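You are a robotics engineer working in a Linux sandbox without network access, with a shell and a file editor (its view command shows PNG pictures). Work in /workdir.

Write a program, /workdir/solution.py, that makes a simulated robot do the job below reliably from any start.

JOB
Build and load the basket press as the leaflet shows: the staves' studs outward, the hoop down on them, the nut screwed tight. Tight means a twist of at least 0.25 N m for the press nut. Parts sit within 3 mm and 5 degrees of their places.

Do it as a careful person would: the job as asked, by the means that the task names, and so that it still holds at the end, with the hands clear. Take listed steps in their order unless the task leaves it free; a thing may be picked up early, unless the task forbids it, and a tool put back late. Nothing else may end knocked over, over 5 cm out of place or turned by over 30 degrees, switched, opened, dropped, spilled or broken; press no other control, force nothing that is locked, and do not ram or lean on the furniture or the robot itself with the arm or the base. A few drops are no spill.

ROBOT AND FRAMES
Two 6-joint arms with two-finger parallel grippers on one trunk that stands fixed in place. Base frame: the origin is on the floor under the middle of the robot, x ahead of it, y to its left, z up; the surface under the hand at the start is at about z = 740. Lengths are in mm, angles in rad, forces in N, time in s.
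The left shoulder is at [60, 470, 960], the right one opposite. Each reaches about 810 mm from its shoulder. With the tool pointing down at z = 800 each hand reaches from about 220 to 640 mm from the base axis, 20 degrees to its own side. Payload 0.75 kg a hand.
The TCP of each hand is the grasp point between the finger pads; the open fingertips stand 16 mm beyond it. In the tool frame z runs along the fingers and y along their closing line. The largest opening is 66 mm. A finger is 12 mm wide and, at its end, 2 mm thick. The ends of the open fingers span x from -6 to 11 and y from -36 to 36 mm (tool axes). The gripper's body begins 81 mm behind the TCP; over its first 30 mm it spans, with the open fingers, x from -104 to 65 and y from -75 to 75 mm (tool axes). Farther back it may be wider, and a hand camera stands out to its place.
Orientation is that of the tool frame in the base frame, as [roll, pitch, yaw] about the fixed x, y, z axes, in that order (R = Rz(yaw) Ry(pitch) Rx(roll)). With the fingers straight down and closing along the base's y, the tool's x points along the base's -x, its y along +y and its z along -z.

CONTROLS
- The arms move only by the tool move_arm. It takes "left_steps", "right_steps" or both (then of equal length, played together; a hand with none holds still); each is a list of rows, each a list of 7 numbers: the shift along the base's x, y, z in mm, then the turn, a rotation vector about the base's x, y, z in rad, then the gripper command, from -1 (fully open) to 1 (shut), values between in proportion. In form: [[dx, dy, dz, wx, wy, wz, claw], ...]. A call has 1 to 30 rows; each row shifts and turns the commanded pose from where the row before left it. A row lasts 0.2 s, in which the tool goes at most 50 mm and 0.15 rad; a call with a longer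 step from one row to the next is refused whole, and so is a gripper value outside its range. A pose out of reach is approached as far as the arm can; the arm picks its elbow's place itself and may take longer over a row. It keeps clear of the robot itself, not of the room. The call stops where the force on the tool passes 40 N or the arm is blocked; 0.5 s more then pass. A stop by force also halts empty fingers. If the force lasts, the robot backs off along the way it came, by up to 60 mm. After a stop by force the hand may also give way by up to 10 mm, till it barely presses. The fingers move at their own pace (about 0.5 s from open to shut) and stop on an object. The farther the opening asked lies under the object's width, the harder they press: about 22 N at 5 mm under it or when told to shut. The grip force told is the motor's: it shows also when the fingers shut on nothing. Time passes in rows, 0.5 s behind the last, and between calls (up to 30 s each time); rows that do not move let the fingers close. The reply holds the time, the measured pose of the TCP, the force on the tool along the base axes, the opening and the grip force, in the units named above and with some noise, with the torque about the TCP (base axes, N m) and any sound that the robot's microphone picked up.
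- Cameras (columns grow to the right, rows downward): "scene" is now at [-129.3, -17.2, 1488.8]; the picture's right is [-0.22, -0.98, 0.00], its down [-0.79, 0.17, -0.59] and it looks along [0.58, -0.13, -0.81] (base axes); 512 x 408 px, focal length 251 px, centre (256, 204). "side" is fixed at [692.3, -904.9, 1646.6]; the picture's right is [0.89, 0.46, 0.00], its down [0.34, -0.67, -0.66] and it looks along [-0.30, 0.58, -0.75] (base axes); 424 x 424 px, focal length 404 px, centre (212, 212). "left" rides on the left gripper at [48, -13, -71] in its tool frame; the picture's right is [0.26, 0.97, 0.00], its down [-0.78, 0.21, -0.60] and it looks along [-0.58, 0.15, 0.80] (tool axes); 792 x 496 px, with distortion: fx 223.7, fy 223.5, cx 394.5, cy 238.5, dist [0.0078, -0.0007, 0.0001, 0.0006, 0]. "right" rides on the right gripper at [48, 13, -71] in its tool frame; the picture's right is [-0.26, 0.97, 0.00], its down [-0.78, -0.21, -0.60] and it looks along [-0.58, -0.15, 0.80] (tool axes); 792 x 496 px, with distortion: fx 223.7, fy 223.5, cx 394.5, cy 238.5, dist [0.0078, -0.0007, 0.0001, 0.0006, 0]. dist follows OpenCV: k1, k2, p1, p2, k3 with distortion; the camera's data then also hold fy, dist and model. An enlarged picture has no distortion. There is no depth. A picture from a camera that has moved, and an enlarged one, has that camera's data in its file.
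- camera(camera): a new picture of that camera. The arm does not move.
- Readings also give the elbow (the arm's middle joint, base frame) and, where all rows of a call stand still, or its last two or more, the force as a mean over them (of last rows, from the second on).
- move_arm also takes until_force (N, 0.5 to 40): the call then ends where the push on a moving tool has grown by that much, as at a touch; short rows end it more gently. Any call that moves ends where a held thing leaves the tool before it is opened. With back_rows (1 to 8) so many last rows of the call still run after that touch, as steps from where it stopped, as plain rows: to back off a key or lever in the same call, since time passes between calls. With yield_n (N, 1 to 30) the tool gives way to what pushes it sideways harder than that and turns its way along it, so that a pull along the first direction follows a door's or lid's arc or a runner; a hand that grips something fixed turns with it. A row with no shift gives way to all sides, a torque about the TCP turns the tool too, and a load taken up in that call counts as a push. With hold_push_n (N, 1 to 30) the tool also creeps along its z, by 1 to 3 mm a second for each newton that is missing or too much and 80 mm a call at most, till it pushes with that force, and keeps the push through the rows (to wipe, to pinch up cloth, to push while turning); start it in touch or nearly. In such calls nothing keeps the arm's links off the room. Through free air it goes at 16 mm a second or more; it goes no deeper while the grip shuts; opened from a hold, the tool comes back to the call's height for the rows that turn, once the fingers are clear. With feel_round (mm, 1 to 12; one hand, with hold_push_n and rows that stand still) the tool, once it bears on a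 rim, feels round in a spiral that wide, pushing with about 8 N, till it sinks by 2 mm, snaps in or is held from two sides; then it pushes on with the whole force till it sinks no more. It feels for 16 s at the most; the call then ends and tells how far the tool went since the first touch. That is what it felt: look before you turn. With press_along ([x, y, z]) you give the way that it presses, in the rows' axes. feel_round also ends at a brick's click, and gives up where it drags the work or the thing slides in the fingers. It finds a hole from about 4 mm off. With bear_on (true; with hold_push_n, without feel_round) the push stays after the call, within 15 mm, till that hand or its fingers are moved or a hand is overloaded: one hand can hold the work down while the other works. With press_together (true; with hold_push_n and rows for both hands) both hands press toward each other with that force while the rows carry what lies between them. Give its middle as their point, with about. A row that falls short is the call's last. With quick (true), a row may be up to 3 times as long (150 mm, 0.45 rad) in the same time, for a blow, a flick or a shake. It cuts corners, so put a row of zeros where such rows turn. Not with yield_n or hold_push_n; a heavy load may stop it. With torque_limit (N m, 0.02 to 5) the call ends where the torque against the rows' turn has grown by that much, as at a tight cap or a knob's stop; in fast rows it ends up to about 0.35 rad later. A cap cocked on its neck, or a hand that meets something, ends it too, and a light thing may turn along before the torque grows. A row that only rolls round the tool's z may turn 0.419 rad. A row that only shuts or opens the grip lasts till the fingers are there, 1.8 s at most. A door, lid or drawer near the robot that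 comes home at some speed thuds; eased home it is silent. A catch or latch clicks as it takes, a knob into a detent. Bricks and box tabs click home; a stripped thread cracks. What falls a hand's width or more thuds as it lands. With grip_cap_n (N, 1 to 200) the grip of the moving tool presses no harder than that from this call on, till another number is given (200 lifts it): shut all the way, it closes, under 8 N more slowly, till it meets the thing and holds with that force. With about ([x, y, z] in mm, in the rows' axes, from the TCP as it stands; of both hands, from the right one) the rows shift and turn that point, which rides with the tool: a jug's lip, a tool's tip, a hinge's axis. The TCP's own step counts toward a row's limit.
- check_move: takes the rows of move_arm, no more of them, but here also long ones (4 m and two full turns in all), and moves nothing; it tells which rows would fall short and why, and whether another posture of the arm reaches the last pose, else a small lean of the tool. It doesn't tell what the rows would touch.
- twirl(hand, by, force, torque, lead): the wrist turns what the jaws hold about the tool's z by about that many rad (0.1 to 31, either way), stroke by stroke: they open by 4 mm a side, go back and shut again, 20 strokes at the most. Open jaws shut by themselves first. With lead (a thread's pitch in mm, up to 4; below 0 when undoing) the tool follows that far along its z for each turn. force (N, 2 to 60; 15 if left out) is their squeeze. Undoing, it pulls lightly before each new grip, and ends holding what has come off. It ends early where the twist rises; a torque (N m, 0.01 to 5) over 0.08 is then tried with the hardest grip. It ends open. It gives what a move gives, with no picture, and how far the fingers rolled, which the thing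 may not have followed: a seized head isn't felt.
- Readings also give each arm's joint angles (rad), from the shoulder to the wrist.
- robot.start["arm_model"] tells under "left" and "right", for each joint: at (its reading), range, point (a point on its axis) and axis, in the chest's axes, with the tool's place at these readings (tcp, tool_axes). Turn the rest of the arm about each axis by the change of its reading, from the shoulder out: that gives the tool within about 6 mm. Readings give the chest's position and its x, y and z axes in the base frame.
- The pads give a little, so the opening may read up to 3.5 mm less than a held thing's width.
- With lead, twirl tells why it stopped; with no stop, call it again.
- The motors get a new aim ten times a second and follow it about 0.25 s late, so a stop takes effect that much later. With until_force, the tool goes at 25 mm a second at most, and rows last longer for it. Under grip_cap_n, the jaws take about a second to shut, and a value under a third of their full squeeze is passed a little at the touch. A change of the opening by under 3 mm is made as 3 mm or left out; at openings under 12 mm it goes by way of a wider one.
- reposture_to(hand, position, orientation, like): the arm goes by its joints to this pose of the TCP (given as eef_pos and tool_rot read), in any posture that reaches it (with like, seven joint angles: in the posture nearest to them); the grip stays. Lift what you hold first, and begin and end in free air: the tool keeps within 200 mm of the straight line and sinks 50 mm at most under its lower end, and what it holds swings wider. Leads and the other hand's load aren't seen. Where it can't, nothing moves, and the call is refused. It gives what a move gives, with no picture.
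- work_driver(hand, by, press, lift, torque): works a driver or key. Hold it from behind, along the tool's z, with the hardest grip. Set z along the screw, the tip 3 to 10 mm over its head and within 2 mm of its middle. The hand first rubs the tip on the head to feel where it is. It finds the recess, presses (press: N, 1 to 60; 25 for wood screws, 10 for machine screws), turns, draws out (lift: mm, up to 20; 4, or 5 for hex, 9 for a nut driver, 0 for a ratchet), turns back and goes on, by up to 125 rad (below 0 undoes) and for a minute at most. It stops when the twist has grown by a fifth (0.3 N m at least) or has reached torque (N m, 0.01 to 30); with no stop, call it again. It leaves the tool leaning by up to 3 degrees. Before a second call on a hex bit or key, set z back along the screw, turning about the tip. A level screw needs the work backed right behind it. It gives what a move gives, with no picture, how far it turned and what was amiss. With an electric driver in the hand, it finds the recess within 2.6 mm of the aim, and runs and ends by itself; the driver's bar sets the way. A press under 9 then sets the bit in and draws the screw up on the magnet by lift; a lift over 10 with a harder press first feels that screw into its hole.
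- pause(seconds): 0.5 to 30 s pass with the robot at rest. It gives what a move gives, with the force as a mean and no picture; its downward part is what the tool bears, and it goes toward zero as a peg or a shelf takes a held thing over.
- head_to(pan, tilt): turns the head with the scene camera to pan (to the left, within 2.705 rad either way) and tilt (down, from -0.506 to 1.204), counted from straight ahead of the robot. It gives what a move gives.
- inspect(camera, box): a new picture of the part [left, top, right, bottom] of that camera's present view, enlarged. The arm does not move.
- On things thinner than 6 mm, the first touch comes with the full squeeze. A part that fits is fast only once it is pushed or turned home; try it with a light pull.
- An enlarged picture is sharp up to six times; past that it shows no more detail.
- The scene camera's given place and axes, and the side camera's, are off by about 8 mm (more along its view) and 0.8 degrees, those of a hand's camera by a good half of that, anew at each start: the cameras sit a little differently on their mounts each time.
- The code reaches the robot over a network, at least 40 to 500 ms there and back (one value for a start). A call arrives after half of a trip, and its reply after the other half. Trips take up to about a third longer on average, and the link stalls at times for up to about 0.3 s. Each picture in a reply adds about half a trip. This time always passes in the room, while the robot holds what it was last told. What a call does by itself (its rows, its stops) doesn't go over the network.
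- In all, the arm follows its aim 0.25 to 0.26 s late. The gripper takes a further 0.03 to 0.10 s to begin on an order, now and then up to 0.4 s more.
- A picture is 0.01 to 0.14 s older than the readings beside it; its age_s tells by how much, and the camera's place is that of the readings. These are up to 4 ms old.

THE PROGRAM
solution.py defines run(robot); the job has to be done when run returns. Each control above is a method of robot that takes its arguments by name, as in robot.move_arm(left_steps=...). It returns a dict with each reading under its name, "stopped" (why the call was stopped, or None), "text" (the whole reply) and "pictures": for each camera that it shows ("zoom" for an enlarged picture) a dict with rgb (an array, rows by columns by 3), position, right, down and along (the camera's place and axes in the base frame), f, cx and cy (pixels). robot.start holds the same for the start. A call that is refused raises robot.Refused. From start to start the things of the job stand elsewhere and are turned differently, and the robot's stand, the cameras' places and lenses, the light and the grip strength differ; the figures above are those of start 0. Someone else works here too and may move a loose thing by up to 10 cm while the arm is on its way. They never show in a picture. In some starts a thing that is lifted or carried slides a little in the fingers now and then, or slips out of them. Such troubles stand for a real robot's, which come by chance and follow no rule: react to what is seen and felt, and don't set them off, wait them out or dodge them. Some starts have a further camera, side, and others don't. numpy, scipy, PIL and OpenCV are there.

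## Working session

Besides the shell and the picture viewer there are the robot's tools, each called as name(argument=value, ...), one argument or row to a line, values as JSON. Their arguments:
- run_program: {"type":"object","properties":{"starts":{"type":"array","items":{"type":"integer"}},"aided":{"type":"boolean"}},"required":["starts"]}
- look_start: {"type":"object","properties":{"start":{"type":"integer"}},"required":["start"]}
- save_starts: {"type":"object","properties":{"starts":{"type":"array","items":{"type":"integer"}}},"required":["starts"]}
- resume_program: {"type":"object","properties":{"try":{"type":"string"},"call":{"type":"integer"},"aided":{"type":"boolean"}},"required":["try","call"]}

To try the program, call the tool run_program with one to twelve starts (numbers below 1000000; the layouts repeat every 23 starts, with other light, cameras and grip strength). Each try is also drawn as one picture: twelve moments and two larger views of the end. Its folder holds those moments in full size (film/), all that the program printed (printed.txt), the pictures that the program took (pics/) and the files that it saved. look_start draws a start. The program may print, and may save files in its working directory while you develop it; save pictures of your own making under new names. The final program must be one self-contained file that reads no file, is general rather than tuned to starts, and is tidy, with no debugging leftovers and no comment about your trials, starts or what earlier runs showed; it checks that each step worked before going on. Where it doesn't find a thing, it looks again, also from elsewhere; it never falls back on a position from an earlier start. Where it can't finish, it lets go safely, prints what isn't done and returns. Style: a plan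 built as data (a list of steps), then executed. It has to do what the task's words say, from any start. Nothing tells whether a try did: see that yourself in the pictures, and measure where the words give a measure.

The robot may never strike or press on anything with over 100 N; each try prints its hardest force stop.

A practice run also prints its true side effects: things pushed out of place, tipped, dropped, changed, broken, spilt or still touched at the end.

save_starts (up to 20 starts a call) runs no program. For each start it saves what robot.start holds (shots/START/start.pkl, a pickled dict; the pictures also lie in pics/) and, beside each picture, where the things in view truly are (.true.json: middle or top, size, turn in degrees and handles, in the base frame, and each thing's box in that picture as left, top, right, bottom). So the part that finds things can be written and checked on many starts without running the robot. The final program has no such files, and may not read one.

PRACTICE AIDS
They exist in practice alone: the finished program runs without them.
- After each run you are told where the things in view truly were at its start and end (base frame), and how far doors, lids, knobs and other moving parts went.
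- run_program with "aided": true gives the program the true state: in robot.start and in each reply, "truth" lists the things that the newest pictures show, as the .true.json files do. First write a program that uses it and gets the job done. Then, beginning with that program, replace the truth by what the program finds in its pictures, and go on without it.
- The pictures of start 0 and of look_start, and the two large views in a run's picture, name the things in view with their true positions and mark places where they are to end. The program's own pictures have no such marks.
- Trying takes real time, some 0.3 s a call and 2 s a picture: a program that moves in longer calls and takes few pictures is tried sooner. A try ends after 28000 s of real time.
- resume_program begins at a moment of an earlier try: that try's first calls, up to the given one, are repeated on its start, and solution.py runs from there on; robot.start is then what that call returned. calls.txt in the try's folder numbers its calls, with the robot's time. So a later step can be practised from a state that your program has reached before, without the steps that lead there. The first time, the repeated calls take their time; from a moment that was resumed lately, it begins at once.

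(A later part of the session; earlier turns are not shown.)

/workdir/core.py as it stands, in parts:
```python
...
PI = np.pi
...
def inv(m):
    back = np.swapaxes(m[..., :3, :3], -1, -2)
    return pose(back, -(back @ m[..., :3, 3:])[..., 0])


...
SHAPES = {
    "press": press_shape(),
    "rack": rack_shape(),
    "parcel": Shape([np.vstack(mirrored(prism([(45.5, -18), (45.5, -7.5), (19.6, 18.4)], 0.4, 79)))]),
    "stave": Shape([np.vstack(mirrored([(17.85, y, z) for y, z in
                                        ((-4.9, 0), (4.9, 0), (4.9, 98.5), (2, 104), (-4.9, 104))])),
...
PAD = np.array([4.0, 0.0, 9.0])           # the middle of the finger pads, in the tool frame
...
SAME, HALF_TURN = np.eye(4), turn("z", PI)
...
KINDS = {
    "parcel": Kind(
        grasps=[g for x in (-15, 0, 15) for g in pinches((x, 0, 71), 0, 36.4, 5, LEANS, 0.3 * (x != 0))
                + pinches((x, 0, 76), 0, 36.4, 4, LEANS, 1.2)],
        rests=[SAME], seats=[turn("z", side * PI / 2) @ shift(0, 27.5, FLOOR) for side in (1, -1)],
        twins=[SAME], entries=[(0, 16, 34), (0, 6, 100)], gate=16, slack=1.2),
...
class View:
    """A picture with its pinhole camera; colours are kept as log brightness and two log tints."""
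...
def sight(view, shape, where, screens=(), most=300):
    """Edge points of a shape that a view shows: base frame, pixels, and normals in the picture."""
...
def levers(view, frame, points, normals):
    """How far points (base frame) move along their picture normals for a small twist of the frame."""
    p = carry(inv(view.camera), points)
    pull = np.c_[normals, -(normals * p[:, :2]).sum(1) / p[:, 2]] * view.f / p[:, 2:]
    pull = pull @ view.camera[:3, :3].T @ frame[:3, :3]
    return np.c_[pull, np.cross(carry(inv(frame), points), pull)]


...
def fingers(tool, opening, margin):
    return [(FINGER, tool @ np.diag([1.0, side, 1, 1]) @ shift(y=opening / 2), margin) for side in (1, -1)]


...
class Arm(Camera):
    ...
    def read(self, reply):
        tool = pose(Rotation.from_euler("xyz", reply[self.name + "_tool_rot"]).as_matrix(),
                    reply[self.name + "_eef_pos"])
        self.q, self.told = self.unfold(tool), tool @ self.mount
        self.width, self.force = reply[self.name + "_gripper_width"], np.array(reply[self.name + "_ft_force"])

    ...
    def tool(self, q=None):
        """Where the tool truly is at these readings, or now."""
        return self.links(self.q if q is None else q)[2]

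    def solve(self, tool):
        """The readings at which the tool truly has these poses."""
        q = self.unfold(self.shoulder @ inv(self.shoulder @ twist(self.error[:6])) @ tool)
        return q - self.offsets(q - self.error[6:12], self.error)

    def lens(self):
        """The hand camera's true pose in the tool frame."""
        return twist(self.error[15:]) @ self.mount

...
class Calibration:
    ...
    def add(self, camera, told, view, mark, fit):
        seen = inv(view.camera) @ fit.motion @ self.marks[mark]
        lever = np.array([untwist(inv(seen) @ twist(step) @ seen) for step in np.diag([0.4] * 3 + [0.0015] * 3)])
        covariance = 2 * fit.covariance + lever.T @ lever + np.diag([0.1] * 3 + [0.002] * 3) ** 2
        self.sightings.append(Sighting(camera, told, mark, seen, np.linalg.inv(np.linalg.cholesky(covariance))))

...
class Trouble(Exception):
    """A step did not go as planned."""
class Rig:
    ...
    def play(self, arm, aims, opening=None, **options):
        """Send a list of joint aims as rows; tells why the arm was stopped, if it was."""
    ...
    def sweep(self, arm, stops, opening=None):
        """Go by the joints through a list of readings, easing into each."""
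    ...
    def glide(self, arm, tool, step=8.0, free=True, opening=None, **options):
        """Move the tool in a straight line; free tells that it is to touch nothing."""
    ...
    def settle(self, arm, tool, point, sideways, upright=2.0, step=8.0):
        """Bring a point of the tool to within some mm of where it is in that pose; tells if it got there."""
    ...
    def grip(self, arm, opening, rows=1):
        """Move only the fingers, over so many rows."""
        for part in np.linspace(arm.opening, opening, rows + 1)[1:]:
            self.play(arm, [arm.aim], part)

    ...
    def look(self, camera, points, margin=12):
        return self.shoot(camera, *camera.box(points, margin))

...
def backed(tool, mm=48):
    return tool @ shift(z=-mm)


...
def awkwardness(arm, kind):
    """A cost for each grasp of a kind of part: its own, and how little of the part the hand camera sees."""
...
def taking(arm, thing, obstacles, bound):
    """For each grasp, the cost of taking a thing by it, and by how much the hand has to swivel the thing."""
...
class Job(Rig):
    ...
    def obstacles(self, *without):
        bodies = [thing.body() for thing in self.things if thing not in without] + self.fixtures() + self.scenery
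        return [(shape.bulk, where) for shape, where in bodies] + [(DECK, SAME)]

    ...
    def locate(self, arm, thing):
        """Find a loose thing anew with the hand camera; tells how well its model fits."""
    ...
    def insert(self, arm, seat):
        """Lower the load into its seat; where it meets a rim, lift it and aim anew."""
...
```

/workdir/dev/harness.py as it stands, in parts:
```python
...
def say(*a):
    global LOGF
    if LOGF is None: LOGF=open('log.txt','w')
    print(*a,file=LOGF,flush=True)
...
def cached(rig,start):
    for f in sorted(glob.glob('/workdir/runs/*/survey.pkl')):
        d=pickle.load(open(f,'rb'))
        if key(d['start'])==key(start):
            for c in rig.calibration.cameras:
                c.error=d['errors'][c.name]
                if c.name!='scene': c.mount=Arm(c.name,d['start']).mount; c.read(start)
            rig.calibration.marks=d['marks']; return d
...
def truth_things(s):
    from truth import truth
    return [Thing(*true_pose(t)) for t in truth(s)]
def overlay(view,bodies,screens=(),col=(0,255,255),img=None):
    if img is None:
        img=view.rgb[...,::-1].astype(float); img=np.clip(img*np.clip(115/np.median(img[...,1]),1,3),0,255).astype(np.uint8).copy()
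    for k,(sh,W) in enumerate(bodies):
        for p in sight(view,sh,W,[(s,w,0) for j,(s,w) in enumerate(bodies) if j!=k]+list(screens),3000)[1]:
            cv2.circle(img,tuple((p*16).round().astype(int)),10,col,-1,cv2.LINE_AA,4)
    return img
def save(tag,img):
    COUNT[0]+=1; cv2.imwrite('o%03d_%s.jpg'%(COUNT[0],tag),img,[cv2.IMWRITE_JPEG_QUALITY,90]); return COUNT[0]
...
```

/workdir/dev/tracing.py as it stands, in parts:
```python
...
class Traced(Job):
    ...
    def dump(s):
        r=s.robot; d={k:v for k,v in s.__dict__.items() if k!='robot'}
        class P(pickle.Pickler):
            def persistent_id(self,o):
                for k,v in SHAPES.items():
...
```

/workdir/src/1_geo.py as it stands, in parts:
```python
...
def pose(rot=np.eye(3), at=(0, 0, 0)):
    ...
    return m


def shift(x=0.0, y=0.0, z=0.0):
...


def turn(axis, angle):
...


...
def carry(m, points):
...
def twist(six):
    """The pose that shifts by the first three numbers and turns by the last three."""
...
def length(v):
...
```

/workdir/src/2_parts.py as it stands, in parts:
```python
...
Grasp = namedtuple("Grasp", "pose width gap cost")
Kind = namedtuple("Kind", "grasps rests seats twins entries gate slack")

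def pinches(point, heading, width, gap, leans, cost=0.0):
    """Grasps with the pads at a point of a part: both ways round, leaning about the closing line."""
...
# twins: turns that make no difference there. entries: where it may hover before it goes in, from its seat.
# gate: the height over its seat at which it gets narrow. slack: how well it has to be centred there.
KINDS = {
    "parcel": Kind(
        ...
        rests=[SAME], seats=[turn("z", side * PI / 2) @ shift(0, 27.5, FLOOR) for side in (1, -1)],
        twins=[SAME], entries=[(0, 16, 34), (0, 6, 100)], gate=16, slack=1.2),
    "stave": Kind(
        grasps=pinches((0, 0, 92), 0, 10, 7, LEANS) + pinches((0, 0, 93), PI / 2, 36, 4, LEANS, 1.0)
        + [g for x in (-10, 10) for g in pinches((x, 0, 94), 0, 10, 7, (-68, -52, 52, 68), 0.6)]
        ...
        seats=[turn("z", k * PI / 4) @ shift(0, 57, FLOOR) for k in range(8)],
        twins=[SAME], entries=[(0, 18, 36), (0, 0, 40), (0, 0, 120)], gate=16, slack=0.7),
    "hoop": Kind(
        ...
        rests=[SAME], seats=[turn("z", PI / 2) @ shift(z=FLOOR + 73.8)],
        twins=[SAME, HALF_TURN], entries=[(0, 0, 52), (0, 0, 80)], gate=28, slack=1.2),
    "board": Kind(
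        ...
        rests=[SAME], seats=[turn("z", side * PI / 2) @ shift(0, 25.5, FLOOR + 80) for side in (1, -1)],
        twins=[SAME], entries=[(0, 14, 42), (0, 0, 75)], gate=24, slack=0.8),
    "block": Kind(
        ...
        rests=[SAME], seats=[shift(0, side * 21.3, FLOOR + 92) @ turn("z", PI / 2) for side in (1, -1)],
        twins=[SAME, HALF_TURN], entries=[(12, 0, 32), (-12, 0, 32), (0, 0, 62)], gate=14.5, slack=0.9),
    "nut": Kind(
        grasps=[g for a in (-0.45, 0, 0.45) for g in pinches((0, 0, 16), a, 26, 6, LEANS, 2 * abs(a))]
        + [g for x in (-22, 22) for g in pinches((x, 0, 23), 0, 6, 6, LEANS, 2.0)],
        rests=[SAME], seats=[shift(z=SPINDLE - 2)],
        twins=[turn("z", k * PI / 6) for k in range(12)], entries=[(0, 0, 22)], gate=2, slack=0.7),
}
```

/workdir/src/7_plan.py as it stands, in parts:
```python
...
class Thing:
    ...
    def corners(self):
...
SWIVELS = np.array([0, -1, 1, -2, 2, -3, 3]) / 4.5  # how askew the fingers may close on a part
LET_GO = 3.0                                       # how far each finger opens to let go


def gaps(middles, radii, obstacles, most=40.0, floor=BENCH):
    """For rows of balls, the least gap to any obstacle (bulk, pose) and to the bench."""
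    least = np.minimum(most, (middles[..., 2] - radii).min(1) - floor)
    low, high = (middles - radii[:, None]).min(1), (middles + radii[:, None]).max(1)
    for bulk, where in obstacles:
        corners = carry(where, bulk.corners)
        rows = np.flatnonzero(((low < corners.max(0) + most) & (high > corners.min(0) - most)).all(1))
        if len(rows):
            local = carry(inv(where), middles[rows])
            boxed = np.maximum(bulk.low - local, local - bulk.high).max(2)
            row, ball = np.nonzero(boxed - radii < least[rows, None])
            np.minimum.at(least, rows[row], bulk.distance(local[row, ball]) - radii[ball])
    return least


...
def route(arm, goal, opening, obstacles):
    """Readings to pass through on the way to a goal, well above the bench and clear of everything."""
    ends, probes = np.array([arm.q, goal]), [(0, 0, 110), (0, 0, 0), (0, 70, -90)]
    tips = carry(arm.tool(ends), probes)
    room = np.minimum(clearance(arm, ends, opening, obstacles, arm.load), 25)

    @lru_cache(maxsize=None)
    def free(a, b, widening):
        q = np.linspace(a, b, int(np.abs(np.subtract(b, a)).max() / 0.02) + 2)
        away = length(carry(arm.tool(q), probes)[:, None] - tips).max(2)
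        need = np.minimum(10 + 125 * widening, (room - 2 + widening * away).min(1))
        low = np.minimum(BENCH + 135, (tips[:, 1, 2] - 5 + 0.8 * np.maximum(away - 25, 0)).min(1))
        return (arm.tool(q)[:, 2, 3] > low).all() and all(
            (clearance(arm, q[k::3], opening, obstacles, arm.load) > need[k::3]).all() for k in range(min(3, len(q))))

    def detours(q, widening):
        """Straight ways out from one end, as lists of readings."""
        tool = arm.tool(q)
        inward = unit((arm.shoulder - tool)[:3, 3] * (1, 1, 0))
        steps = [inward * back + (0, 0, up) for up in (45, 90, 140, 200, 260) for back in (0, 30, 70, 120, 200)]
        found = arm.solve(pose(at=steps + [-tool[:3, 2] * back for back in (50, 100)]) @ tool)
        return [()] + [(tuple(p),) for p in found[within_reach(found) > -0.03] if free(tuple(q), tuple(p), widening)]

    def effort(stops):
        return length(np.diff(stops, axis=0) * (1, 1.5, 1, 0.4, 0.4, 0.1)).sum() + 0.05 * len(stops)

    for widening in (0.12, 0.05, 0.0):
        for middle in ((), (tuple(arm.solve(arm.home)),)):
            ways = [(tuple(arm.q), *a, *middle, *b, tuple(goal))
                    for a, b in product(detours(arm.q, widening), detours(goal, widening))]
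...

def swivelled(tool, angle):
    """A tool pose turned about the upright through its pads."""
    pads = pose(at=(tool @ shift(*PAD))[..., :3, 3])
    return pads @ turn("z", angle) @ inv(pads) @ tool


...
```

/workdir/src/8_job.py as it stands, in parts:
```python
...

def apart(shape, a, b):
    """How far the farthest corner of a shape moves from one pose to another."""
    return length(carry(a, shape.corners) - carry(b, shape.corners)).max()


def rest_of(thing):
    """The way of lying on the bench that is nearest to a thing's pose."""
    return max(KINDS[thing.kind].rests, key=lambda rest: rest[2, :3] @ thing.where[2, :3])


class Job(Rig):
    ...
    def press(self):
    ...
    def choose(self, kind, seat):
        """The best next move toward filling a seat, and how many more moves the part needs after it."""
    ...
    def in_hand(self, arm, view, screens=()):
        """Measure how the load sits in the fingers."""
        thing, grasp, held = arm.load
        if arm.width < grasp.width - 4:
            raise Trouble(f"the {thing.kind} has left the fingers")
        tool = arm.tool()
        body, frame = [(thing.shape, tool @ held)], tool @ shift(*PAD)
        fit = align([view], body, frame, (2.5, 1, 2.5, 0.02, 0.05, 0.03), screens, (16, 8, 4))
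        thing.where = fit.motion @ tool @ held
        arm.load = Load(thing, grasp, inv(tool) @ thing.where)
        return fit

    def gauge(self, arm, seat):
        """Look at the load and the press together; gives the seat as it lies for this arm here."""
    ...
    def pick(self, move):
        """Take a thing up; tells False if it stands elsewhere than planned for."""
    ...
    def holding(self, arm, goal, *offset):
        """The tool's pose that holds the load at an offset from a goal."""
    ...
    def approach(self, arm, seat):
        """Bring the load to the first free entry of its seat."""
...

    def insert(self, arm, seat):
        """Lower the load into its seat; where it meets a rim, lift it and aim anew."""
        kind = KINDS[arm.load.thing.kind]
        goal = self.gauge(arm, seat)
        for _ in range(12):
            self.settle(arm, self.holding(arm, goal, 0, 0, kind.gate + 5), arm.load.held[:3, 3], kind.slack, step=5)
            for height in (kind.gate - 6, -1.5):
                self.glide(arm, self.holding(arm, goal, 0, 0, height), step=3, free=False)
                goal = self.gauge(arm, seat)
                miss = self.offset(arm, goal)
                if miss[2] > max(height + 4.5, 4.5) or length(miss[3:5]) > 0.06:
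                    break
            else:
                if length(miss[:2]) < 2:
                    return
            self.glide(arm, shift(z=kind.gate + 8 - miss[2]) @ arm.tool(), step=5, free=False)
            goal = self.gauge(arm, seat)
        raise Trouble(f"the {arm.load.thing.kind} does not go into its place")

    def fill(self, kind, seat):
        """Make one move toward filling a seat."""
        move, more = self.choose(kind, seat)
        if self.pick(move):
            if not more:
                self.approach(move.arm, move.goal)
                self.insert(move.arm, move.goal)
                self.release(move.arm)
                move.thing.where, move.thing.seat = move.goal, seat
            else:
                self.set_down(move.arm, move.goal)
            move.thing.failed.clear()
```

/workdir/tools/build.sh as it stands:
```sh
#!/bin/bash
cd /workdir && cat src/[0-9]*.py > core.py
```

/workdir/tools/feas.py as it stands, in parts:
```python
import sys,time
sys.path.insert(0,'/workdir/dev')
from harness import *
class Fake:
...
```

View /workdir/runs/014_start0/film.png

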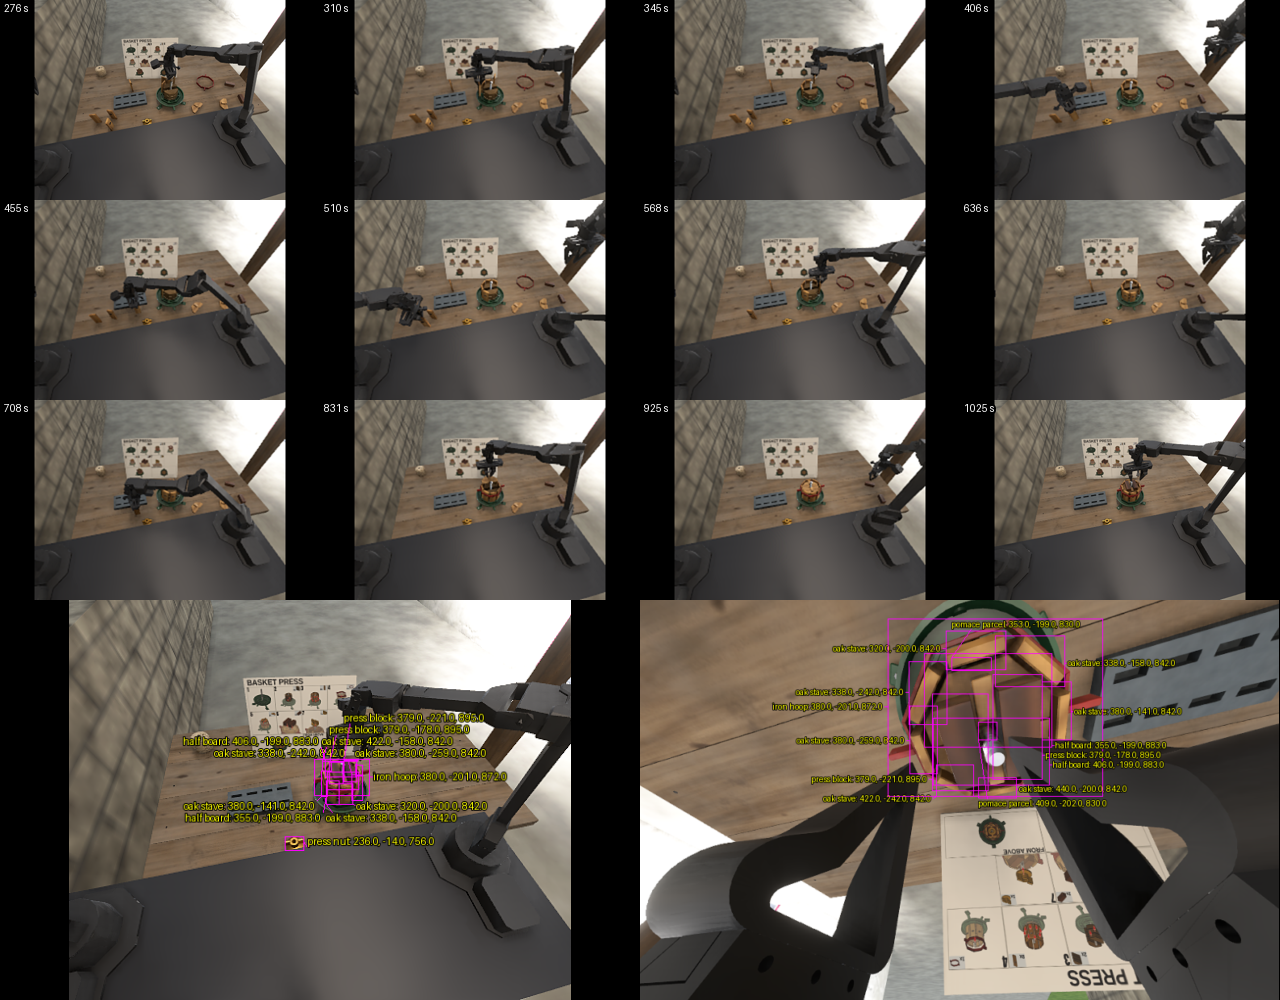

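```bash
cd /workdir/runs/014_start0 && ls o04[0-8]* | tr '\n' ' '; python3 ../../tools/mont.py /tmp/a.png 3 0.62 $(ls o040[3-9]* o041* | head -5) $(ls o043[01]* | tail -1) $(ls o046[4-9]* o047* | head -3)
```

```text
o0403_in_hand.jpg o0406_gauge.jpg o0409_gauge.jpg o0411_gauge.jpg o0414_gauge.jpg o0416_gauge.jpg o0418_gauge.jpg o0422_gauge.jpg o0424_gauge.jpg o0426_gauge.jpg o0429_gauge.jpg o0431_gauge.jpg o0436_locate.jpg o0442_in_hand.jpg o0444_gauge.jpg o0449_gauge.jpg o0451_gauge.jpg o0457_locate.jpg o0462_in_hand.jpg o0465_gauge.jpg o0472_gauge.jpg o0474_gauge.jpg o0476_gauge.jpg o0480_gauge.jpg o0482_gauge.jpg o0484_gauge.jpg o0488_gauge.jpg 
```

View /tmp/a.png

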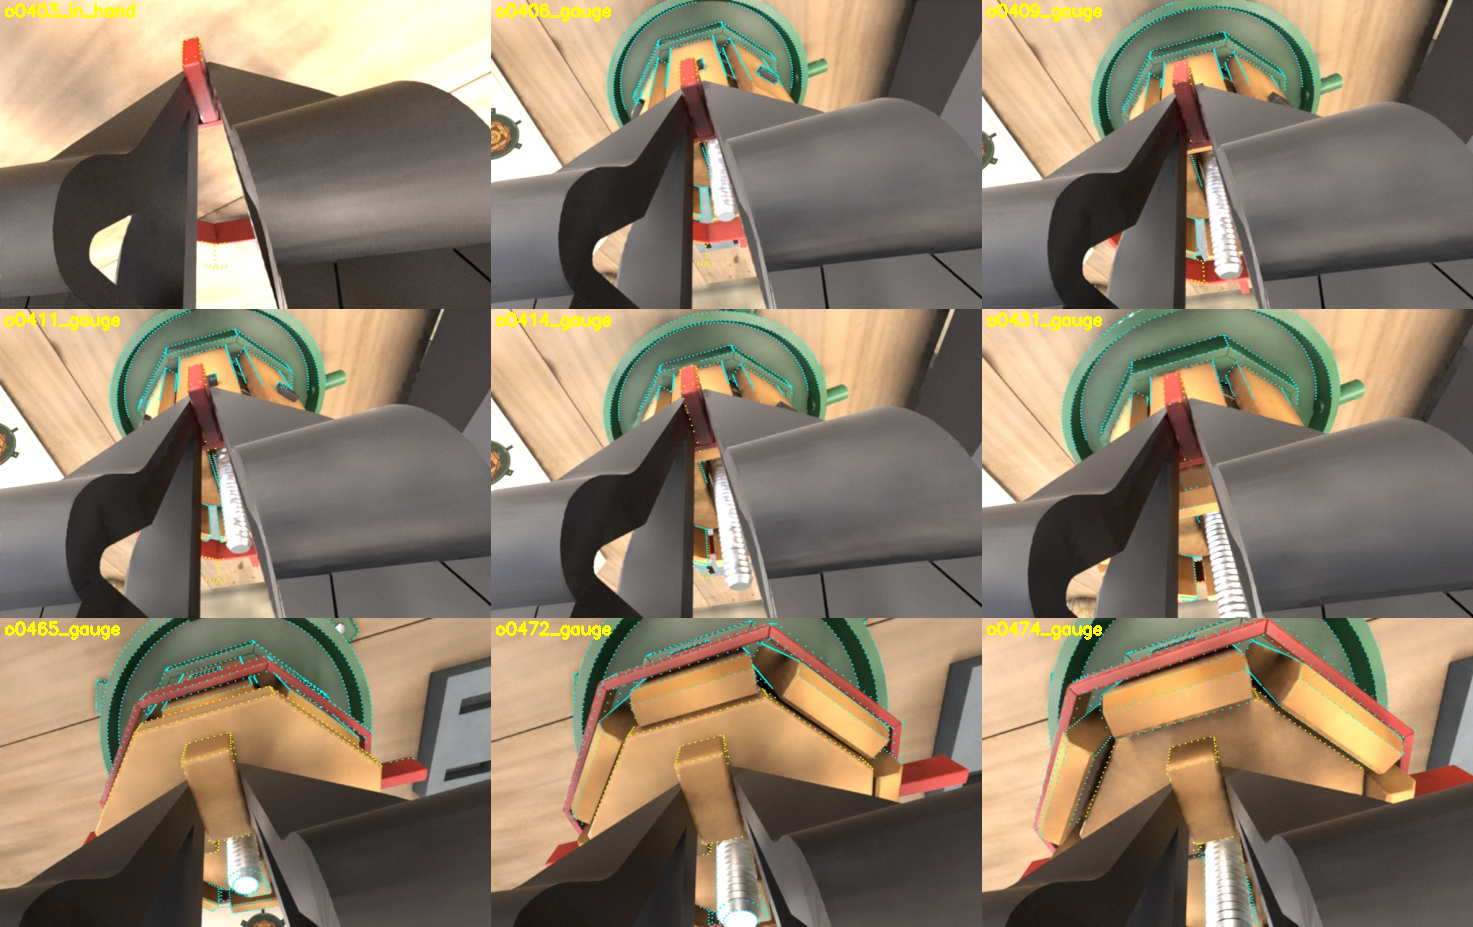

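```bash
cd /workdir && cat > /tmp/aw.py <<'EOF'
import sys; sys.path.insert(0,'/workdir/tools')
from feas import *
d=pickle.load(open(f'/workdir/shots/0/start.pkl','rb')); job=Job(Fake(d)); cached(job,d); arm=job.right
for kind,n in(('hoop',44),('board',22),('block',66),('nut',44),('parcel',44),('stave',44)):
    a=awkwardness(arm,kind); print(kind); print(a[:n].reshape(-1,11).round(1))
job.things=truth_things(0); t=[t for t in job.things if t.kind=='hoop'][0]
print(taking(arm,t,job.obstacles(t),9)[0][:44].reshape(-1,11).round(1))
EOF
python3 /tmp/aw.py
```

```text
hoop
[[0.  1.  0.7 0.8 0.8 0.8 0.8 1.4 1.5 1.5 1.4]
 [0.9 0.9 0.8 0.9 0.8 0.8 0.8 0.7 0.3 0.  0. ]
 [0.9 0.9 0.8 0.9 0.8 0.8 0.8 0.7 0.3 0.  0. ]
 [0.  1.  0.7 0.8 0.8 0.8 0.8 1.4 1.5 1.5 1.4]]
board
[[0.2 0.  0.  0.  0.  0.  0.1 0.1 0.  0.  0.1]
 [0.  0.  0.  0.  0.  0.2 0.4 0.6 0.6 0.7 0.9]]
block
[[1.1 0.2 0.2 0.2 0.2 0.2 0.2 0.3 0.3 0.4 0.2]
 [1.2 0.2 0.2 0.2 0.2 0.4 0.3 0.2 0.2 0.2 0.2]
 [1.2 0.2 0.2 0.2 0.2 0.4 0.3 0.2 0.2 0.2 0.2]
 [1.1 0.2 0.2 0.2 0.2 0.2 0.2 0.3 0.3 0.4 0.2]
 [0.  0.9 0.  0.  0.  0.  0.  0.  0.  0.  0. ]
 [0.  0.9 0.  0.  0.  0.  0.  0.  0.  0.  0. ]]
nut
[[0.9 0.9 0.9 0.9 0.9 0.9 0.9 0.9 0.9 0.9 0.9]
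 [0.9 0.9 0.9 0.9 0.9 0.9 0.9 0.9 0.9 0.9 0.9]
 [0.  0.  0.  0.  0.  0.  0.  0.  0.  0.  0. ]
 [0.  0.  0.  0.  0.  0.  0.  0.  0.  0.  0. ]]
parcel
[[1.1 1.  0.3 0.3 0.3 0.3 0.3 0.9 0.9 0.3 0.3]
 [1.2 1.3 0.6 0.6 1.  1.  1.  0.9 0.9 0.3 0.3]
 [2.  1.3 1.2 1.2 1.2 1.2 1.2 1.8 1.8 1.2 1.2]
 [2.2 1.6 1.6 1.5 1.9 1.9 1.9 1.8 1.8 1.2 1.2]]
stave
[[0.7 0.4 0.  0.  0.  0.  0.  0.8 0.2 0.  0. ]
 [0.7 0.5 0.  0.  0.  0.  0.  0.8 0.2 0.  0. ]
 [1.8 1.6 1.2 1.  1.  1.  1.  2.1 1.  1.  1. ]
 [1.7 1.6 1.1 1.  1.  1.  1.  2.1 1.  1.  1. ]]
[[inf inf inf inf 1.  0.8 0.8 1.6 inf inf inf]
 [inf inf inf inf 1.2 0.8 1.1 1.2 inf inf inf]
 [inf inf inf inf 0.9 0.8 0.9 4.8 inf inf inf]
 [inf inf inf inf 1.3 1.1 0.8 2.1 inf inf inf]]
```

```bash
cd /workdir && python3 - <<'EOF'
s=open('src/7_plan.py').read()
i=s.index('@lru_cache(maxsize=None)\ndef awkwardness'); j=s.index('def swivelled')
s=s[:i]+'''@lru_cache(maxsize=None)
def awkwardness(arm, kind):
    """A cost for each grasp of a kind of part: its own, and how unsure the hand camera leaves the part's pose."""
    costs, shape, blank = [], SHAPES[kind], np.zeros((*arm.size[::-1] // 4, 3))
    for grasp in KINDS[kind].grasps:
        view = View(blank, arm.f / 4, arm.centre / 4, grasp.pose @ arm.lens(), fingers(grasp.pose, grasp.width, 3))
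        pads = grasp.pose @ shift(*PAD)
        points, _, normals = sight(view, shape, SAME, most=9999)
        lever = levers(view, pads, points, normals) * IN_HAND
        values, axes = np.linalg.eigh(lever.T @ lever + np.eye(6))
        doubts = [apart(shape, SAME, pads @ twist(step) @ inv(pads)) for step in (axes / np.sqrt(values)).T * IN_HAND]
        costs.append(grasp.cost + 0.5 * max(length(doubts) - 1.2, 0))
    return np.array(costs)


'''+s[j:]
s=s.replace('''def gaps(''','''def apart(shape, a, b):
    """How far the farthest corner of a shape moves from one pose to another."""
    return length(carry(a, shape.corners) - carry(b, shape.corners)).max()


def gaps(''').replace('''LET_GO = 3.0 ''','''IN_HAND = np.array([2.5, 1, 2.5, 0.02, 0.05, 0.03])  # how a part may shift and turn between the pads
LET_GO = 3.0 ''')
open('src/7_plan.py','w').write(s)
s=open('src/8_job.py').read()
i=s.index('def apart'); j=s.index('def rest_of')
s=s[:i]+s[j:]
s=s.replace("(2.5, 1, 2.5, 0.02, 0.05, 0.03)","IN_HAND")
open('src/8_job.py','w').write(s)
EOF
tools/build.sh; python3 /tmp/aw.py; cat > /tmp/aw2.py <<'EOF'
exec(open('/tmp/aw.py').read().split('for kind')[0])
ims=[]
for k in(5,16):
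    g=KINDS['hoop'].grasps[k]; v=View(np.full((496,792,3),60,np.uint8),arm.f,arm.centre,g.pose@arm.lens(),fingers(g.pose,6,1)); ims.append(overlay(v,[(SHAPES['hoop'],SAME)]))
cv2.imwrite('/tmp/a.png',cv2.resize(np.hstack(ims),None,fx=.7,fy=.7))
EOF
python3 /tmp/aw2.py
```

```text
hoop
[[0.  1.2 3.6 4.3 4.3 4.2 3.9 4.5 4.4 4.5 3.9]
 [0.7 0.4 0.5 0.5 0.5 0.5 0.6 0.4 0.  0.  0. ]
 [0.7 0.4 0.5 0.5 0.5 0.5 0.6 0.4 0.  0.  0. ]
 [0.  1.2 3.6 4.3 4.3 4.2 3.9 4.5 4.4 4.5 3.9]]
board
[[0.  0.  0.  0.  0.  0.  0.  0.1 0.1 0.2 0.2]
 [0.  0.  0.  0.2 0.2 0.3 0.3 0.4 0.3 0.5 0.7]]
block
[[1.4 0.6 0.5 0.4 0.4 0.4 0.4 0.8 0.6 0.6 0.2]
 [0.5 0.2 0.2 0.2 0.2 0.5 0.6 0.8 0.5 0.6 0.5]
 [0.5 0.2 0.2 0.2 0.2 0.5 0.6 0.8 0.5 0.6 0.5]
 [1.4 0.6 0.5 0.4 0.4 0.4 0.4 0.8 0.6 0.6 0.2]
 [0.  0.9 0.1 0.  0.  0.  0.3 0.3 0.4 0.  0. ]
 [0.  0.9 0.1 0.  0.  0.  0.3 0.3 0.4 0.  0. ]]
nut
[[0.9 0.9 0.9 0.9 0.9 0.9 0.9 0.9 0.9 0.9 0.9]
 [0.9 0.9 0.9 0.9 0.9 0.9 0.9 0.9 0.9 0.9 0.9]
 [0.  0.  0.  0.  0.  0.  0.  0.  0.  0.  0. ]
 [0.  0.  0.  0.  0.  0.  0.  0.  0.  0.  0. ]]
parcel
[[1.  1.1 0.3 0.3 0.3 0.3 0.7 1.2 1.  0.5 0.3]
 [0.4 0.4 0.3 0.6 0.9 1.1 1.2 1.3 1.3 0.3 0.3]
 [1.9 1.4 1.3 1.2 1.2 1.2 1.6 2.1 2.  1.4 1.2]
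 [1.4 1.2 1.3 1.6 1.9 2.1 2.2 2.3 2.4 1.2 1.2]]
stave
[[0.9 0.8 0.6 0.3 0.3 0.3 0.4 2.  1.  1.6 1.5]
 [1.1 1.  0.8 0.4 0.4 0.4 0.4 2.  1.  1.6 1.6]
 [1.7 1.6 1.3 1.2 1.3 1.4 1.6 2.2 1.4 1.2 1.2]
 [1.4 1.5 1.2 1.1 1.2 1.3 1.5 2.2 1.5 1.4 1.3]]
[[inf inf inf inf 4.6 4.2 3.9 4.6 inf inf inf]
 [inf inf inf inf 0.9 0.5 0.9 0.9 inf inf inf]
 [inf inf inf inf 0.5 0.5 0.8 4.5 inf inf inf]
 [inf inf inf inf 4.8 4.5 3.9 5.1 inf inf inf]]
```

View /tmp/a.png

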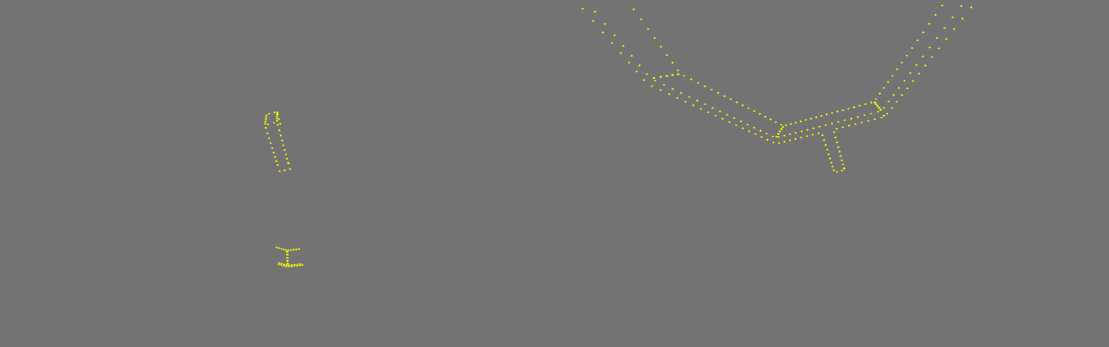

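```bash
cd /workdir && python3 - <<'EOF'
s=open('src/7_plan.py').read()
s=s.replace("LET_GO = 3.0 ","LET_GO = 4.5 ")
open('src/7_plan.py','w').write(s)
s=open('src/2_parts.py').read()
s=s.replace("entries gate slack","entries gate slack play").replace("gate=16, slack=1.2)","gate=16, slack=1.0, play=1.4)").replace("gate=16, slack=0.7)","gate=16, slack=0.7, play=3.5)").replace("gate=28, slack=1.2)","gate=29, slack=1.2, play=4.5)").replace("gate=24, slack=0.8)","gate=24, slack=0.8, play=3.0)").replace("gate=14.5, slack=0.9)","gate=14.5, slack=0.9, play=1.4)").replace("gate=2, slack=0.7)","gate=2, slack=0.7, play=2.0)")
s=s.replace("# gate: the height over its seat at which it gets narrow. slack: how well it has to be centred there.","# gate: the height over its seat at which it gets narrow. slack: how well it has to be centred there.\n# play: how far off it may seem when it is down.")
s=s.replace("pinches((0, 0, 16), a, 26, 6,","pinches((-0.0, 0, 16), a, 26, 6,")
open('src/2_parts.py','w').write(s)
s=open('src/8_job.py').read()
i=s.index('    def insert'); j=s.index('    def fill')
s=s[:i]+'''    def insert(self, arm, seat):
        """Lower the load into its seat; where it meets a rim or ends up aside, lift it and aim anew."""
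        thing = arm.load.thing
        kind, sole = KINDS[thing.kind], thing.shape.corners[thing.shape.corners[:, 2] < 1]
        levels = [height for height in (kind.gate - 7, kind.gate - 16) if height > 4] + [-1.5]
        goal, hover = self.gauge(arm, seat), kind.gate + 5
        for _ in range(14):
            self.settle(arm, self.holding(arm, goal, 0, 0, hover), arm.load.held[:3, 3], kind.slack, step=5)
            for height in [height for height in levels if height < hover]:
                self.glide(arm, self.holding(arm, goal, 0, 0, height), step=3, free=False)
                goal = self.gauge(arm, seat)
                miss = inv(goal) @ thing.where
                if miss[2, 3] > max(height + 5, 4.5) or carry(miss, sole)[:, 2].max() > max(height, 0) + 8:
                    hover = kind.gate + 5
                    break
            else:
                if length(miss[:2, 3]) < kind.play and abs(miss[1, 0]) < 0.06:
                    return
                hover = 5
            self.glide(arm, shift(z=hover + 3 - miss[2, 3]) @ arm.tool(), step=5, free=False)
            goal = self.gauge(arm, seat)
        raise Trouble(f"the {thing.kind} does not go into its place")

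'''+s[j:]
s=s.replace("pinches((-0.0,","pinches((0,")
open('src/8_job.py','w').write(s)
EOF
sed -i 's/(-0.0, 0, 16)/(0, 0, 16)/' src/2_parts.py; tools/build.sh; ls runs/014_start0/state* | tail -1; cat > solution.py <<'EOF'
import sys
sys.path.insert(0,'/workdir/dev')
from tracing import *
def run(robot):
    job=Traced(robot); arm=job.right; R=job.robot
    nut=[t for t in job.things if t.kind=='nut'][0]
    KINDS['nut'].twins[:]=[t for t in KINDS['nut'].twins if -2.2<arm.solve(job.press@KINDS['nut'].seats[0]@t@KINDS['nut'].grasps[27].pose)[5]<-1.2]
    for k in range(len(KINDS['nut'].grasps)):
        if k!=27: nut.failed.add(('right',k))
    move,more=job.choose('nut',0); job.pick(move); job.approach(arm,move.goal)
    goal=job.gauge(arm,move.goal)
    job.settle(arm,job.holding(arm,goal,0,0,7),arm.load.held[:3,3],.6,step=5); goal=job.gauge(arm,move.goal)
    job.dump()
    def rep(tag): say(tag,R.n,(inv(job.press)@arm.tool()@held)[:3,3],'q6 %.3f lag %.4f'%(arm.q[5],arm.q[5]-arm.aim[5]),'F',arm.force,'T',R.last['right_ft_torque'],arm.width)
    held=arm.load.held
    for z in(1,-3,-6):
        job.glide(arm,job.holding(arm,goal,0,0,z),step=3,free=False); goal=job.gauge(arm,move.goal); held=arm.load.held; rep('down')
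    axis=pose(at=goal[:3,3])
    def wind(angle,drop,**o):
        n=int(abs(angle)/.14)+1; t=np.arange(1,n+1)/n
        tools=axis@turn('z',angle*t)@shift(z=-drop*t)@inv(axis)@job.want; job.want=tools[-1]
        aims=arm.solve(tools)-arm.lags.mean(0)
        return job.play(arm,[*aims,aims[-1]],**o)
    job.want=shift(z=-8)@arm.tool()
    for i in range(8):
        wind(-PI/8,.25,torque_limit=.4); rep('turn')
    job.gauge(arm,move.goal)
    v=job.look(job.scene,carry(job.press,(0,0,180))[None],50); save('s',overlay(v,[]))
    job.grip(arm,40); rep('open')
    v=job.look(job.scene,carry(job.press,(0,0,180))[None],50); save('s',overlay(v,[]))
    job.dump()
    print(R.last['text'])
EOF
```

```text
runs/014_start0/state_0549_1025.0.pkl
```

resume_program(
  try="014_start0",
  call=549,
)

```text
start 0: the program ran to its end; ended at 1078 s after 33 calls; force stops 0; side effects: none; picture: runs/015_start0/film.png
truly, at the start (base frame, mm): oak stave middle [308.0, 195.0, 792.0], turned -113.0 degrees; oak stave middle [306.0, 292.0, 792.0], turned 86.0 degrees; oak stave middle [524.0, -269.0, 792.0], turned 156.0 degrees; oak stave middle [520.0, -189.0, 792.0], turned 50.0 degrees; oak stave middle [243.0, 203.0, 792.0], turned -15.0 degrees; oak stave middle [534.0, 56.0, 792.0], turned 10.0 degrees; oak stave middle [232.0, -226.0, 792.0], turned -169.0 degrees; oak stave middle [468.0, -326.0, 792.0], turned 54.0 degrees; iron hoop middle [488.0, -524.0, 748.0], turned -27.0 degrees; pomace parcel middle [456.0, -104.0, 780.0], turned 126.0 degrees; half board middle [280.0, -364.0, 753.0], turned -55.0 degrees; press block middle [271.0, -708.0, 753.0], turned 79.0 degrees; pomace parcel middle [312.0, 92.0, 780.0], turned -75.0 degrees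; half board middle [259.0, -561.0, 753.0], turned -21.0 degrees; press block middle [420.0, -699.0, 753.0], turned -32.0 degrees; press nut middle [236.0, -14.0, 756.0], turned 87.0 degrees
truly, at the end (base frame, mm): oak stave middle [320.0, -200.0, 842.0], turned -90.0 degrees; oak stave middle [380.0, -259.0, 842.0], turned 0.0 degrees; oak stave middle [422.0, -242.0, 842.0], turned 45.0 degrees; oak stave middle [380.0, -141.0, 842.0], turned -179.0 degrees; oak stave middle [338.0, -158.0, 842.0], turned -135.0 degrees; oak stave middle [338.0, -242.0, 842.0], turned -45.0 degrees; oak stave middle [422.0, -158.0, 842.0], turned 135.0 degrees; oak stave middle [440.0, -200.0, 842.0], turned 90.0 degrees; iron hoop middle [380.0, -201.0, 872.0], turned 91.0 degrees; pomace parcel middle [353.0, -199.0, 830.0], turned 89.0 degrees; half board middle [355.0, -199.0, 883.0], turned 90.0 degrees; press block middle [379.0, -178.0, 895.0], turned -90.0 degrees; pomace parcel middle [409.0, -202.0, 830.0], turned -90.0 degrees; half board middle [406.0, -199.0, 883.0], turned -90.0 degrees; press block middle [379.0, -221.0, 895.0], turned -90.0 degrees; press nut middle [380.0, -200.0, 934.0], turned -28.0 degrees
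time_s: 1077.8
left_eef_pos: [260.0, 397.1, 1135.2]
left_tool_rot: [-3.102, 0.064, -3.135]
left_ft_force: [0.6, 0.7, -0.2]
left_mean force: [0.07, -0.33, -0.15]
left_ft_torque: [0.0, 0.01, 0.01]
left_gripper_width: 40.1
left_finger_force: 0.0
left_joint angles: [0.335, -0.496, 0.0, 1.789, 0.016, 1.775, 0.344]
left_elbow: [-25.0, 499.9, 1252.0]
right_eef_pos: [387.0, -206.6, 945.1]
right_tool_rot: [-3.126, -0.012, 2.721]
right_ft_force: [-0.6, -0.6, 0.3]
right_mean force: [-1.04, -0.65, 0.09]
right_ft_torque: [-0.03, -0.05, -0.01]
right_gripper_width: 39.7
right_finger_force: 0.1
right_joint angles: [0.675, 0.269, 0.0, 1.602, 0.003, 1.292, 1.094]
right_elbow: [166.9, -384.2, 1232.9]
right joints allow a turn about the tool's z of: [1.92, -4.014]
chest position: [-0.0, -0.2, 960.1]
chest axes: [[1.0, 0.0, 0.0], [0.0, 1.0, 0.0], [0.0, 0.0, 1.0]]
head pan, tilt: [-0.216, 0.937]
```

```bash
cd /workdir/runs/015_start0 && cut -c1-170 log.txt; python3 ../../tools/mont.py /tmp/a.png 3 0.62 $(ls o*in_hand* o*gauge* | sed -n '1p;2p;5p;6p') o00[12]_s.jpg
```

```text
restored /workdir/runs/014_start0/state_0549_1025.0.pkl 1
== 549 nut 0 right from [236. -14. 740.] to [ 384. -198.  926.] more 0 cost 0.3 w 26 pad [ 0.  0. 16.] lean 1 swivel 0.00 0.4s
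   551 locate 0.62/233 [ 2.4  1.8  0.9  0.2 -0.4  2.2]
      settle False 5 [-3.  -0.2 -1.6 -0.4 -0.3  0. ]
   560 in_hand 0.54/240 [ 3.2  0.2  2.1 -0.1  0.1  1.4]
   562 gauge 0.59/241 [-0.7  0.2  0.1  0.1 -0.2  2.1] | 0.46/852 [-0.1 -0.2  0.1  0.2 -0.1  0. ]
      off [ 2.3  2.1 21.3 -0.  -1.1 -2.4] held [-2.5  0.5 -2.2  0.  -0.1 -3.5] w 25.6 F [-0.2 -0.2  0.2]
   564 gauge 0.61/240 [ 0.6 -0.1 -0.2  0.2 -0.1  0.2] | 0.47/822 [-0.3 -0.3  0.3  0.2 -0.1  0. ]
      off [-0.4 -0.2  7.4 -0.1 -0.7 -0.3] held [-3.   0.3 -2.  -0.2 -0.1 -3.7] w 25.6 F [0.4 1.  0.1]
   566 gauge 0.61/240 [-0.1 -0.3  0.1 -0.2 -0.  -0.4] | 0.48/821 [-0.3 -0.4  0.6  0.2 -0.1  0. ]
      off [-0.1  0.6  0.6  0.  -0.2  0.4] held [-2.9  0.  -2.1  0.  -0.2 -3.3] w 25.6 F [ 0.1  0.2 -1.6]
down 566 [  0.26  -0.39 187.7 ] q6 -2.018 lag -0.0023 F [ 0.1  0.2 -1.6] T [-0.05, 0.12, -0.01] 25.6
   568 gauge 0.61/242 [-0.   0.4 -0.2 -0.   0.   0. ] | 0.48/792 [-0.2 -0.3  0.5  0.2 -0.1  0. ]
      off [-0.1  0.7 -3.1  0.1 -0.3  0.4] held [-2.9  0.5 -1.9  0.  -0.1 -3.3] w 25.6 F [ 0.9 -0.1 -0.9]
down 568 [  0.06  -0.49 183.87] q6 -2.018 lag -0.0082 F [ 0.9 -0.1 -0.9] T [-0.03, 0.12, 0.03] 25.6
   570 gauge 0.62/242 [-0.   0.  -0.2 -0.  -0.3 -0. ] | 0.48/769 [-0.2 -0.4  0.6  0.2 -0.1  0. ]
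      off [ 0.1  0.5 -6.1  0.1 -0.6  0.5] held [-2.8  0.5 -1.7  0.1 -0.4 -3.3] w 25.6 F [ 0.8  0.  -1.1]
down 570 [  0.05  -0.09 180.95] q6 -2.018 lag -0.0082 F [ 0.8  0.  -1.1] T [-0.03, 0.12, 0.0] 25.6
turn 571 [ -0.17   0.39 179.5 ] q6 -1.632 lag -0.0043 F [-1.6 -1.5  4.5] T [-0.25, 0.15, 0.05] 25.6
turn 572 [ -0.28   0.65 179.43] q6 -1.245 lag -0.0071 F [ 0.2 -0.1  3.1] T [-0.2, 0.29, 0.06] 25.6
turn 573 [ -0.08   0.96 179.33] q6 -0.852 lag -0.0035 F [-0.5 -1.8  3. ] T [-0.1, 0.17, 0.04] 25.6
turn 574 [  0.09   1.15 179.25] q6 -0.469 lag -0.0084 F [-3.5 -2.8  2.1] T [-0.03, -0.16, 0.03] 25.6
turn 575 [  0.32   1.06 178.87] q6 -0.072 lag 0.0003 F [-2.4 -2.3  2.8] T [-0.07, 0.04, 0.02] 25.6
turn 576 [  0.45   1.26 178.69] q6 0.313 lag -0.0029 F [-3.4 -2.9  6.5] T [-0.04, 0.0, 0.03] 25.6
turn 577 [  1.03   1.21 178.3 ] q6 0.700 lag -0.0047 F [-2.8 -2.2  9.2] T [-0.02, 0.02, 0.06] 25.6
turn 578 [  1.32   1.06 178.3 ] q6 1.097 lag 0.0011 F [-3.1 -1.5 10.7] T [-0.08, 0.22, 0.06] 25.6
   579 gauge 0.61/241 [ 0.2 -0.9 -0.5  0.9  0.9 -1.6] | 0.45/704 [ 0.5  0.1  0.5 -0.   0.2 -0.1]
      off [  -0.6   -0.4   -8.2   -0.7    0.2 -177.3] held [-3.3 -0.7 -1.2 -0.8  0.5 -1.7] w 25.6 F [-3.1 -1.5 10.7]
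open 581 [  0.77   1.42 178.41] q6 1.096 lag -0.0004 F [-0.6 -0.6  0.3] T [-0.03, -0.05, -0.01] 39.7
```

View /tmp/a.png

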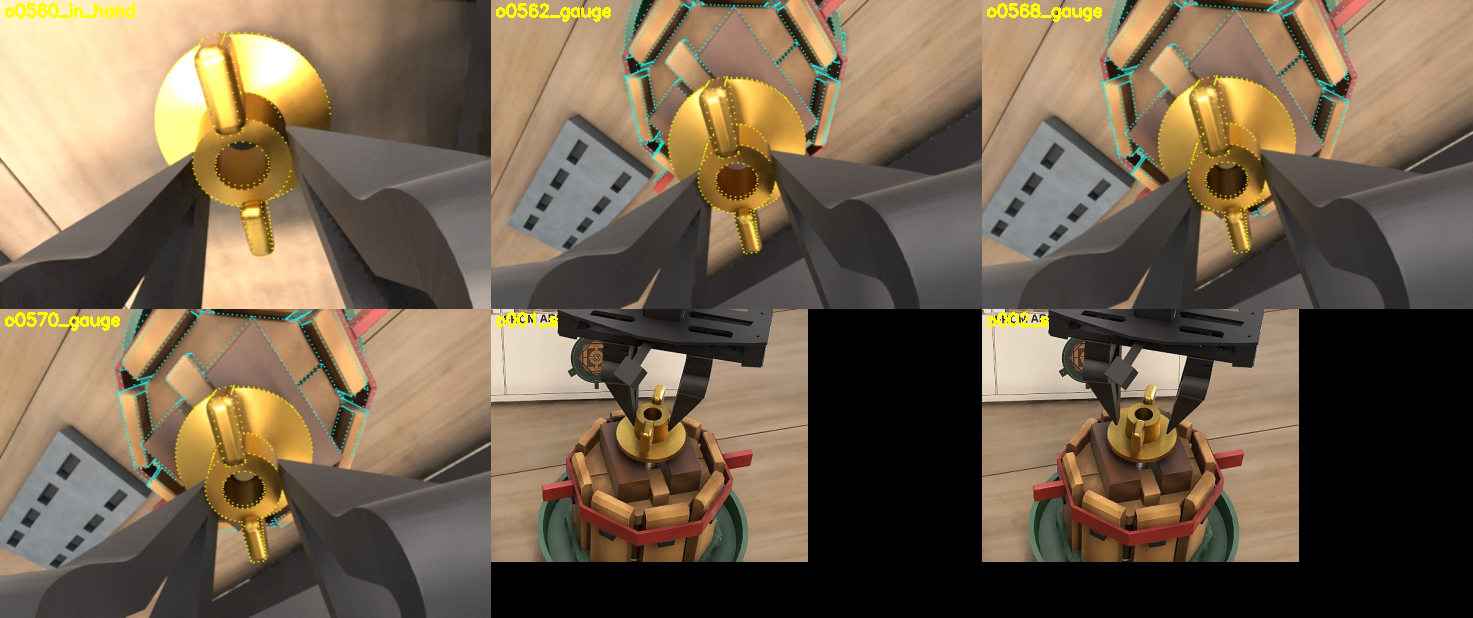

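```bash
cd /workdir && ls runs/015_start0/state* | tail -1; cat > solution.py <<'EOF'
import sys
sys.path.insert(0,'/workdir/dev')
from tracing import *
def run(robot):
    job=Traced(robot); arm=job.right; R=job.robot
    nut=arm.load.thing; arm.load=None; g=KINDS['nut'].grasps[27]; axis=job.press
    def rep(tag): say(tag,R.n,(inv(job.press)@arm.tool()@inv(g.pose))[:3,3],'q6 %.3f lag %.4f'%(arm.q[5],arm.q[5]-arm.aim[5]),'F',arm.force,'T',R.last['right_ft_torque'],arm.width)
    def wind(angle,drop,**o):
        n=int(abs(angle)/.14)+1; t=np.arange(1,n+1)/n
        tools=axis@turn('z',angle*t)@shift(z=-drop*t)@inv(axis)@job.want; job.want=tools[-1]
        aims=arm.solve(tools)-arm.lags.mean(0)
        return job.play(arm,[*aims,aims[-1]],**o)
    for k in range(14):
        job.glide(arm,shift(z=30)@arm.tool(),opening=42)
        nut.where=nut.where@HALF_TURN
        job.sweep(arm,[arm.solve(backed(nut.where@g.pose,30))])
        job.locate(arm,nut); L=inv(job.press)@nut.where; say('nut',L[:3,3],np.degrees(np.arctan2(L[1,0],L[0,0])))
        nut.where=job.press@shift(*L[:3,3])@turn('z',np.arctan2(L[1,0],L[0,0]))
        job.settle(arm,nut.where@g.pose,PAD,1.2,1.2,step=4); job.grip(arm,0); rep('grip')
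        job.want=nut.where@g.pose; done=False; q0=arm.q[5]
        for i in range(8):
            s=wind(-PI/8,.19,torque_limit=.3)
            if i%4==3 or s or R.last['right_ft_torque'][2]>.1: rep('turn')
            if s:
                job.dump(); print(R.last['text'][:200]); job.want=arm.tool()
                for j in range(12):
                    wind(-.02,0); rep('more')
                    if R.last['right_ft_torque'][2]>.55: break
                done=True; break
        nut.where=nut.where@turn('z',q0-arm.q[5])@shift(z=-1.5)
        job.grip(arm,42)
        if done: break
    rep('open'); job.glide(arm,shift(z=30)@arm.tool()); job.locate(arm,nut); L=inv(job.press)@nut.where; say('nut',L[:3,3],np.degrees(np.arctan2(L[1,0],L[0,0])))
EOF
```

```text
runs/015_start0/state_0582_1077.8.pkl
```

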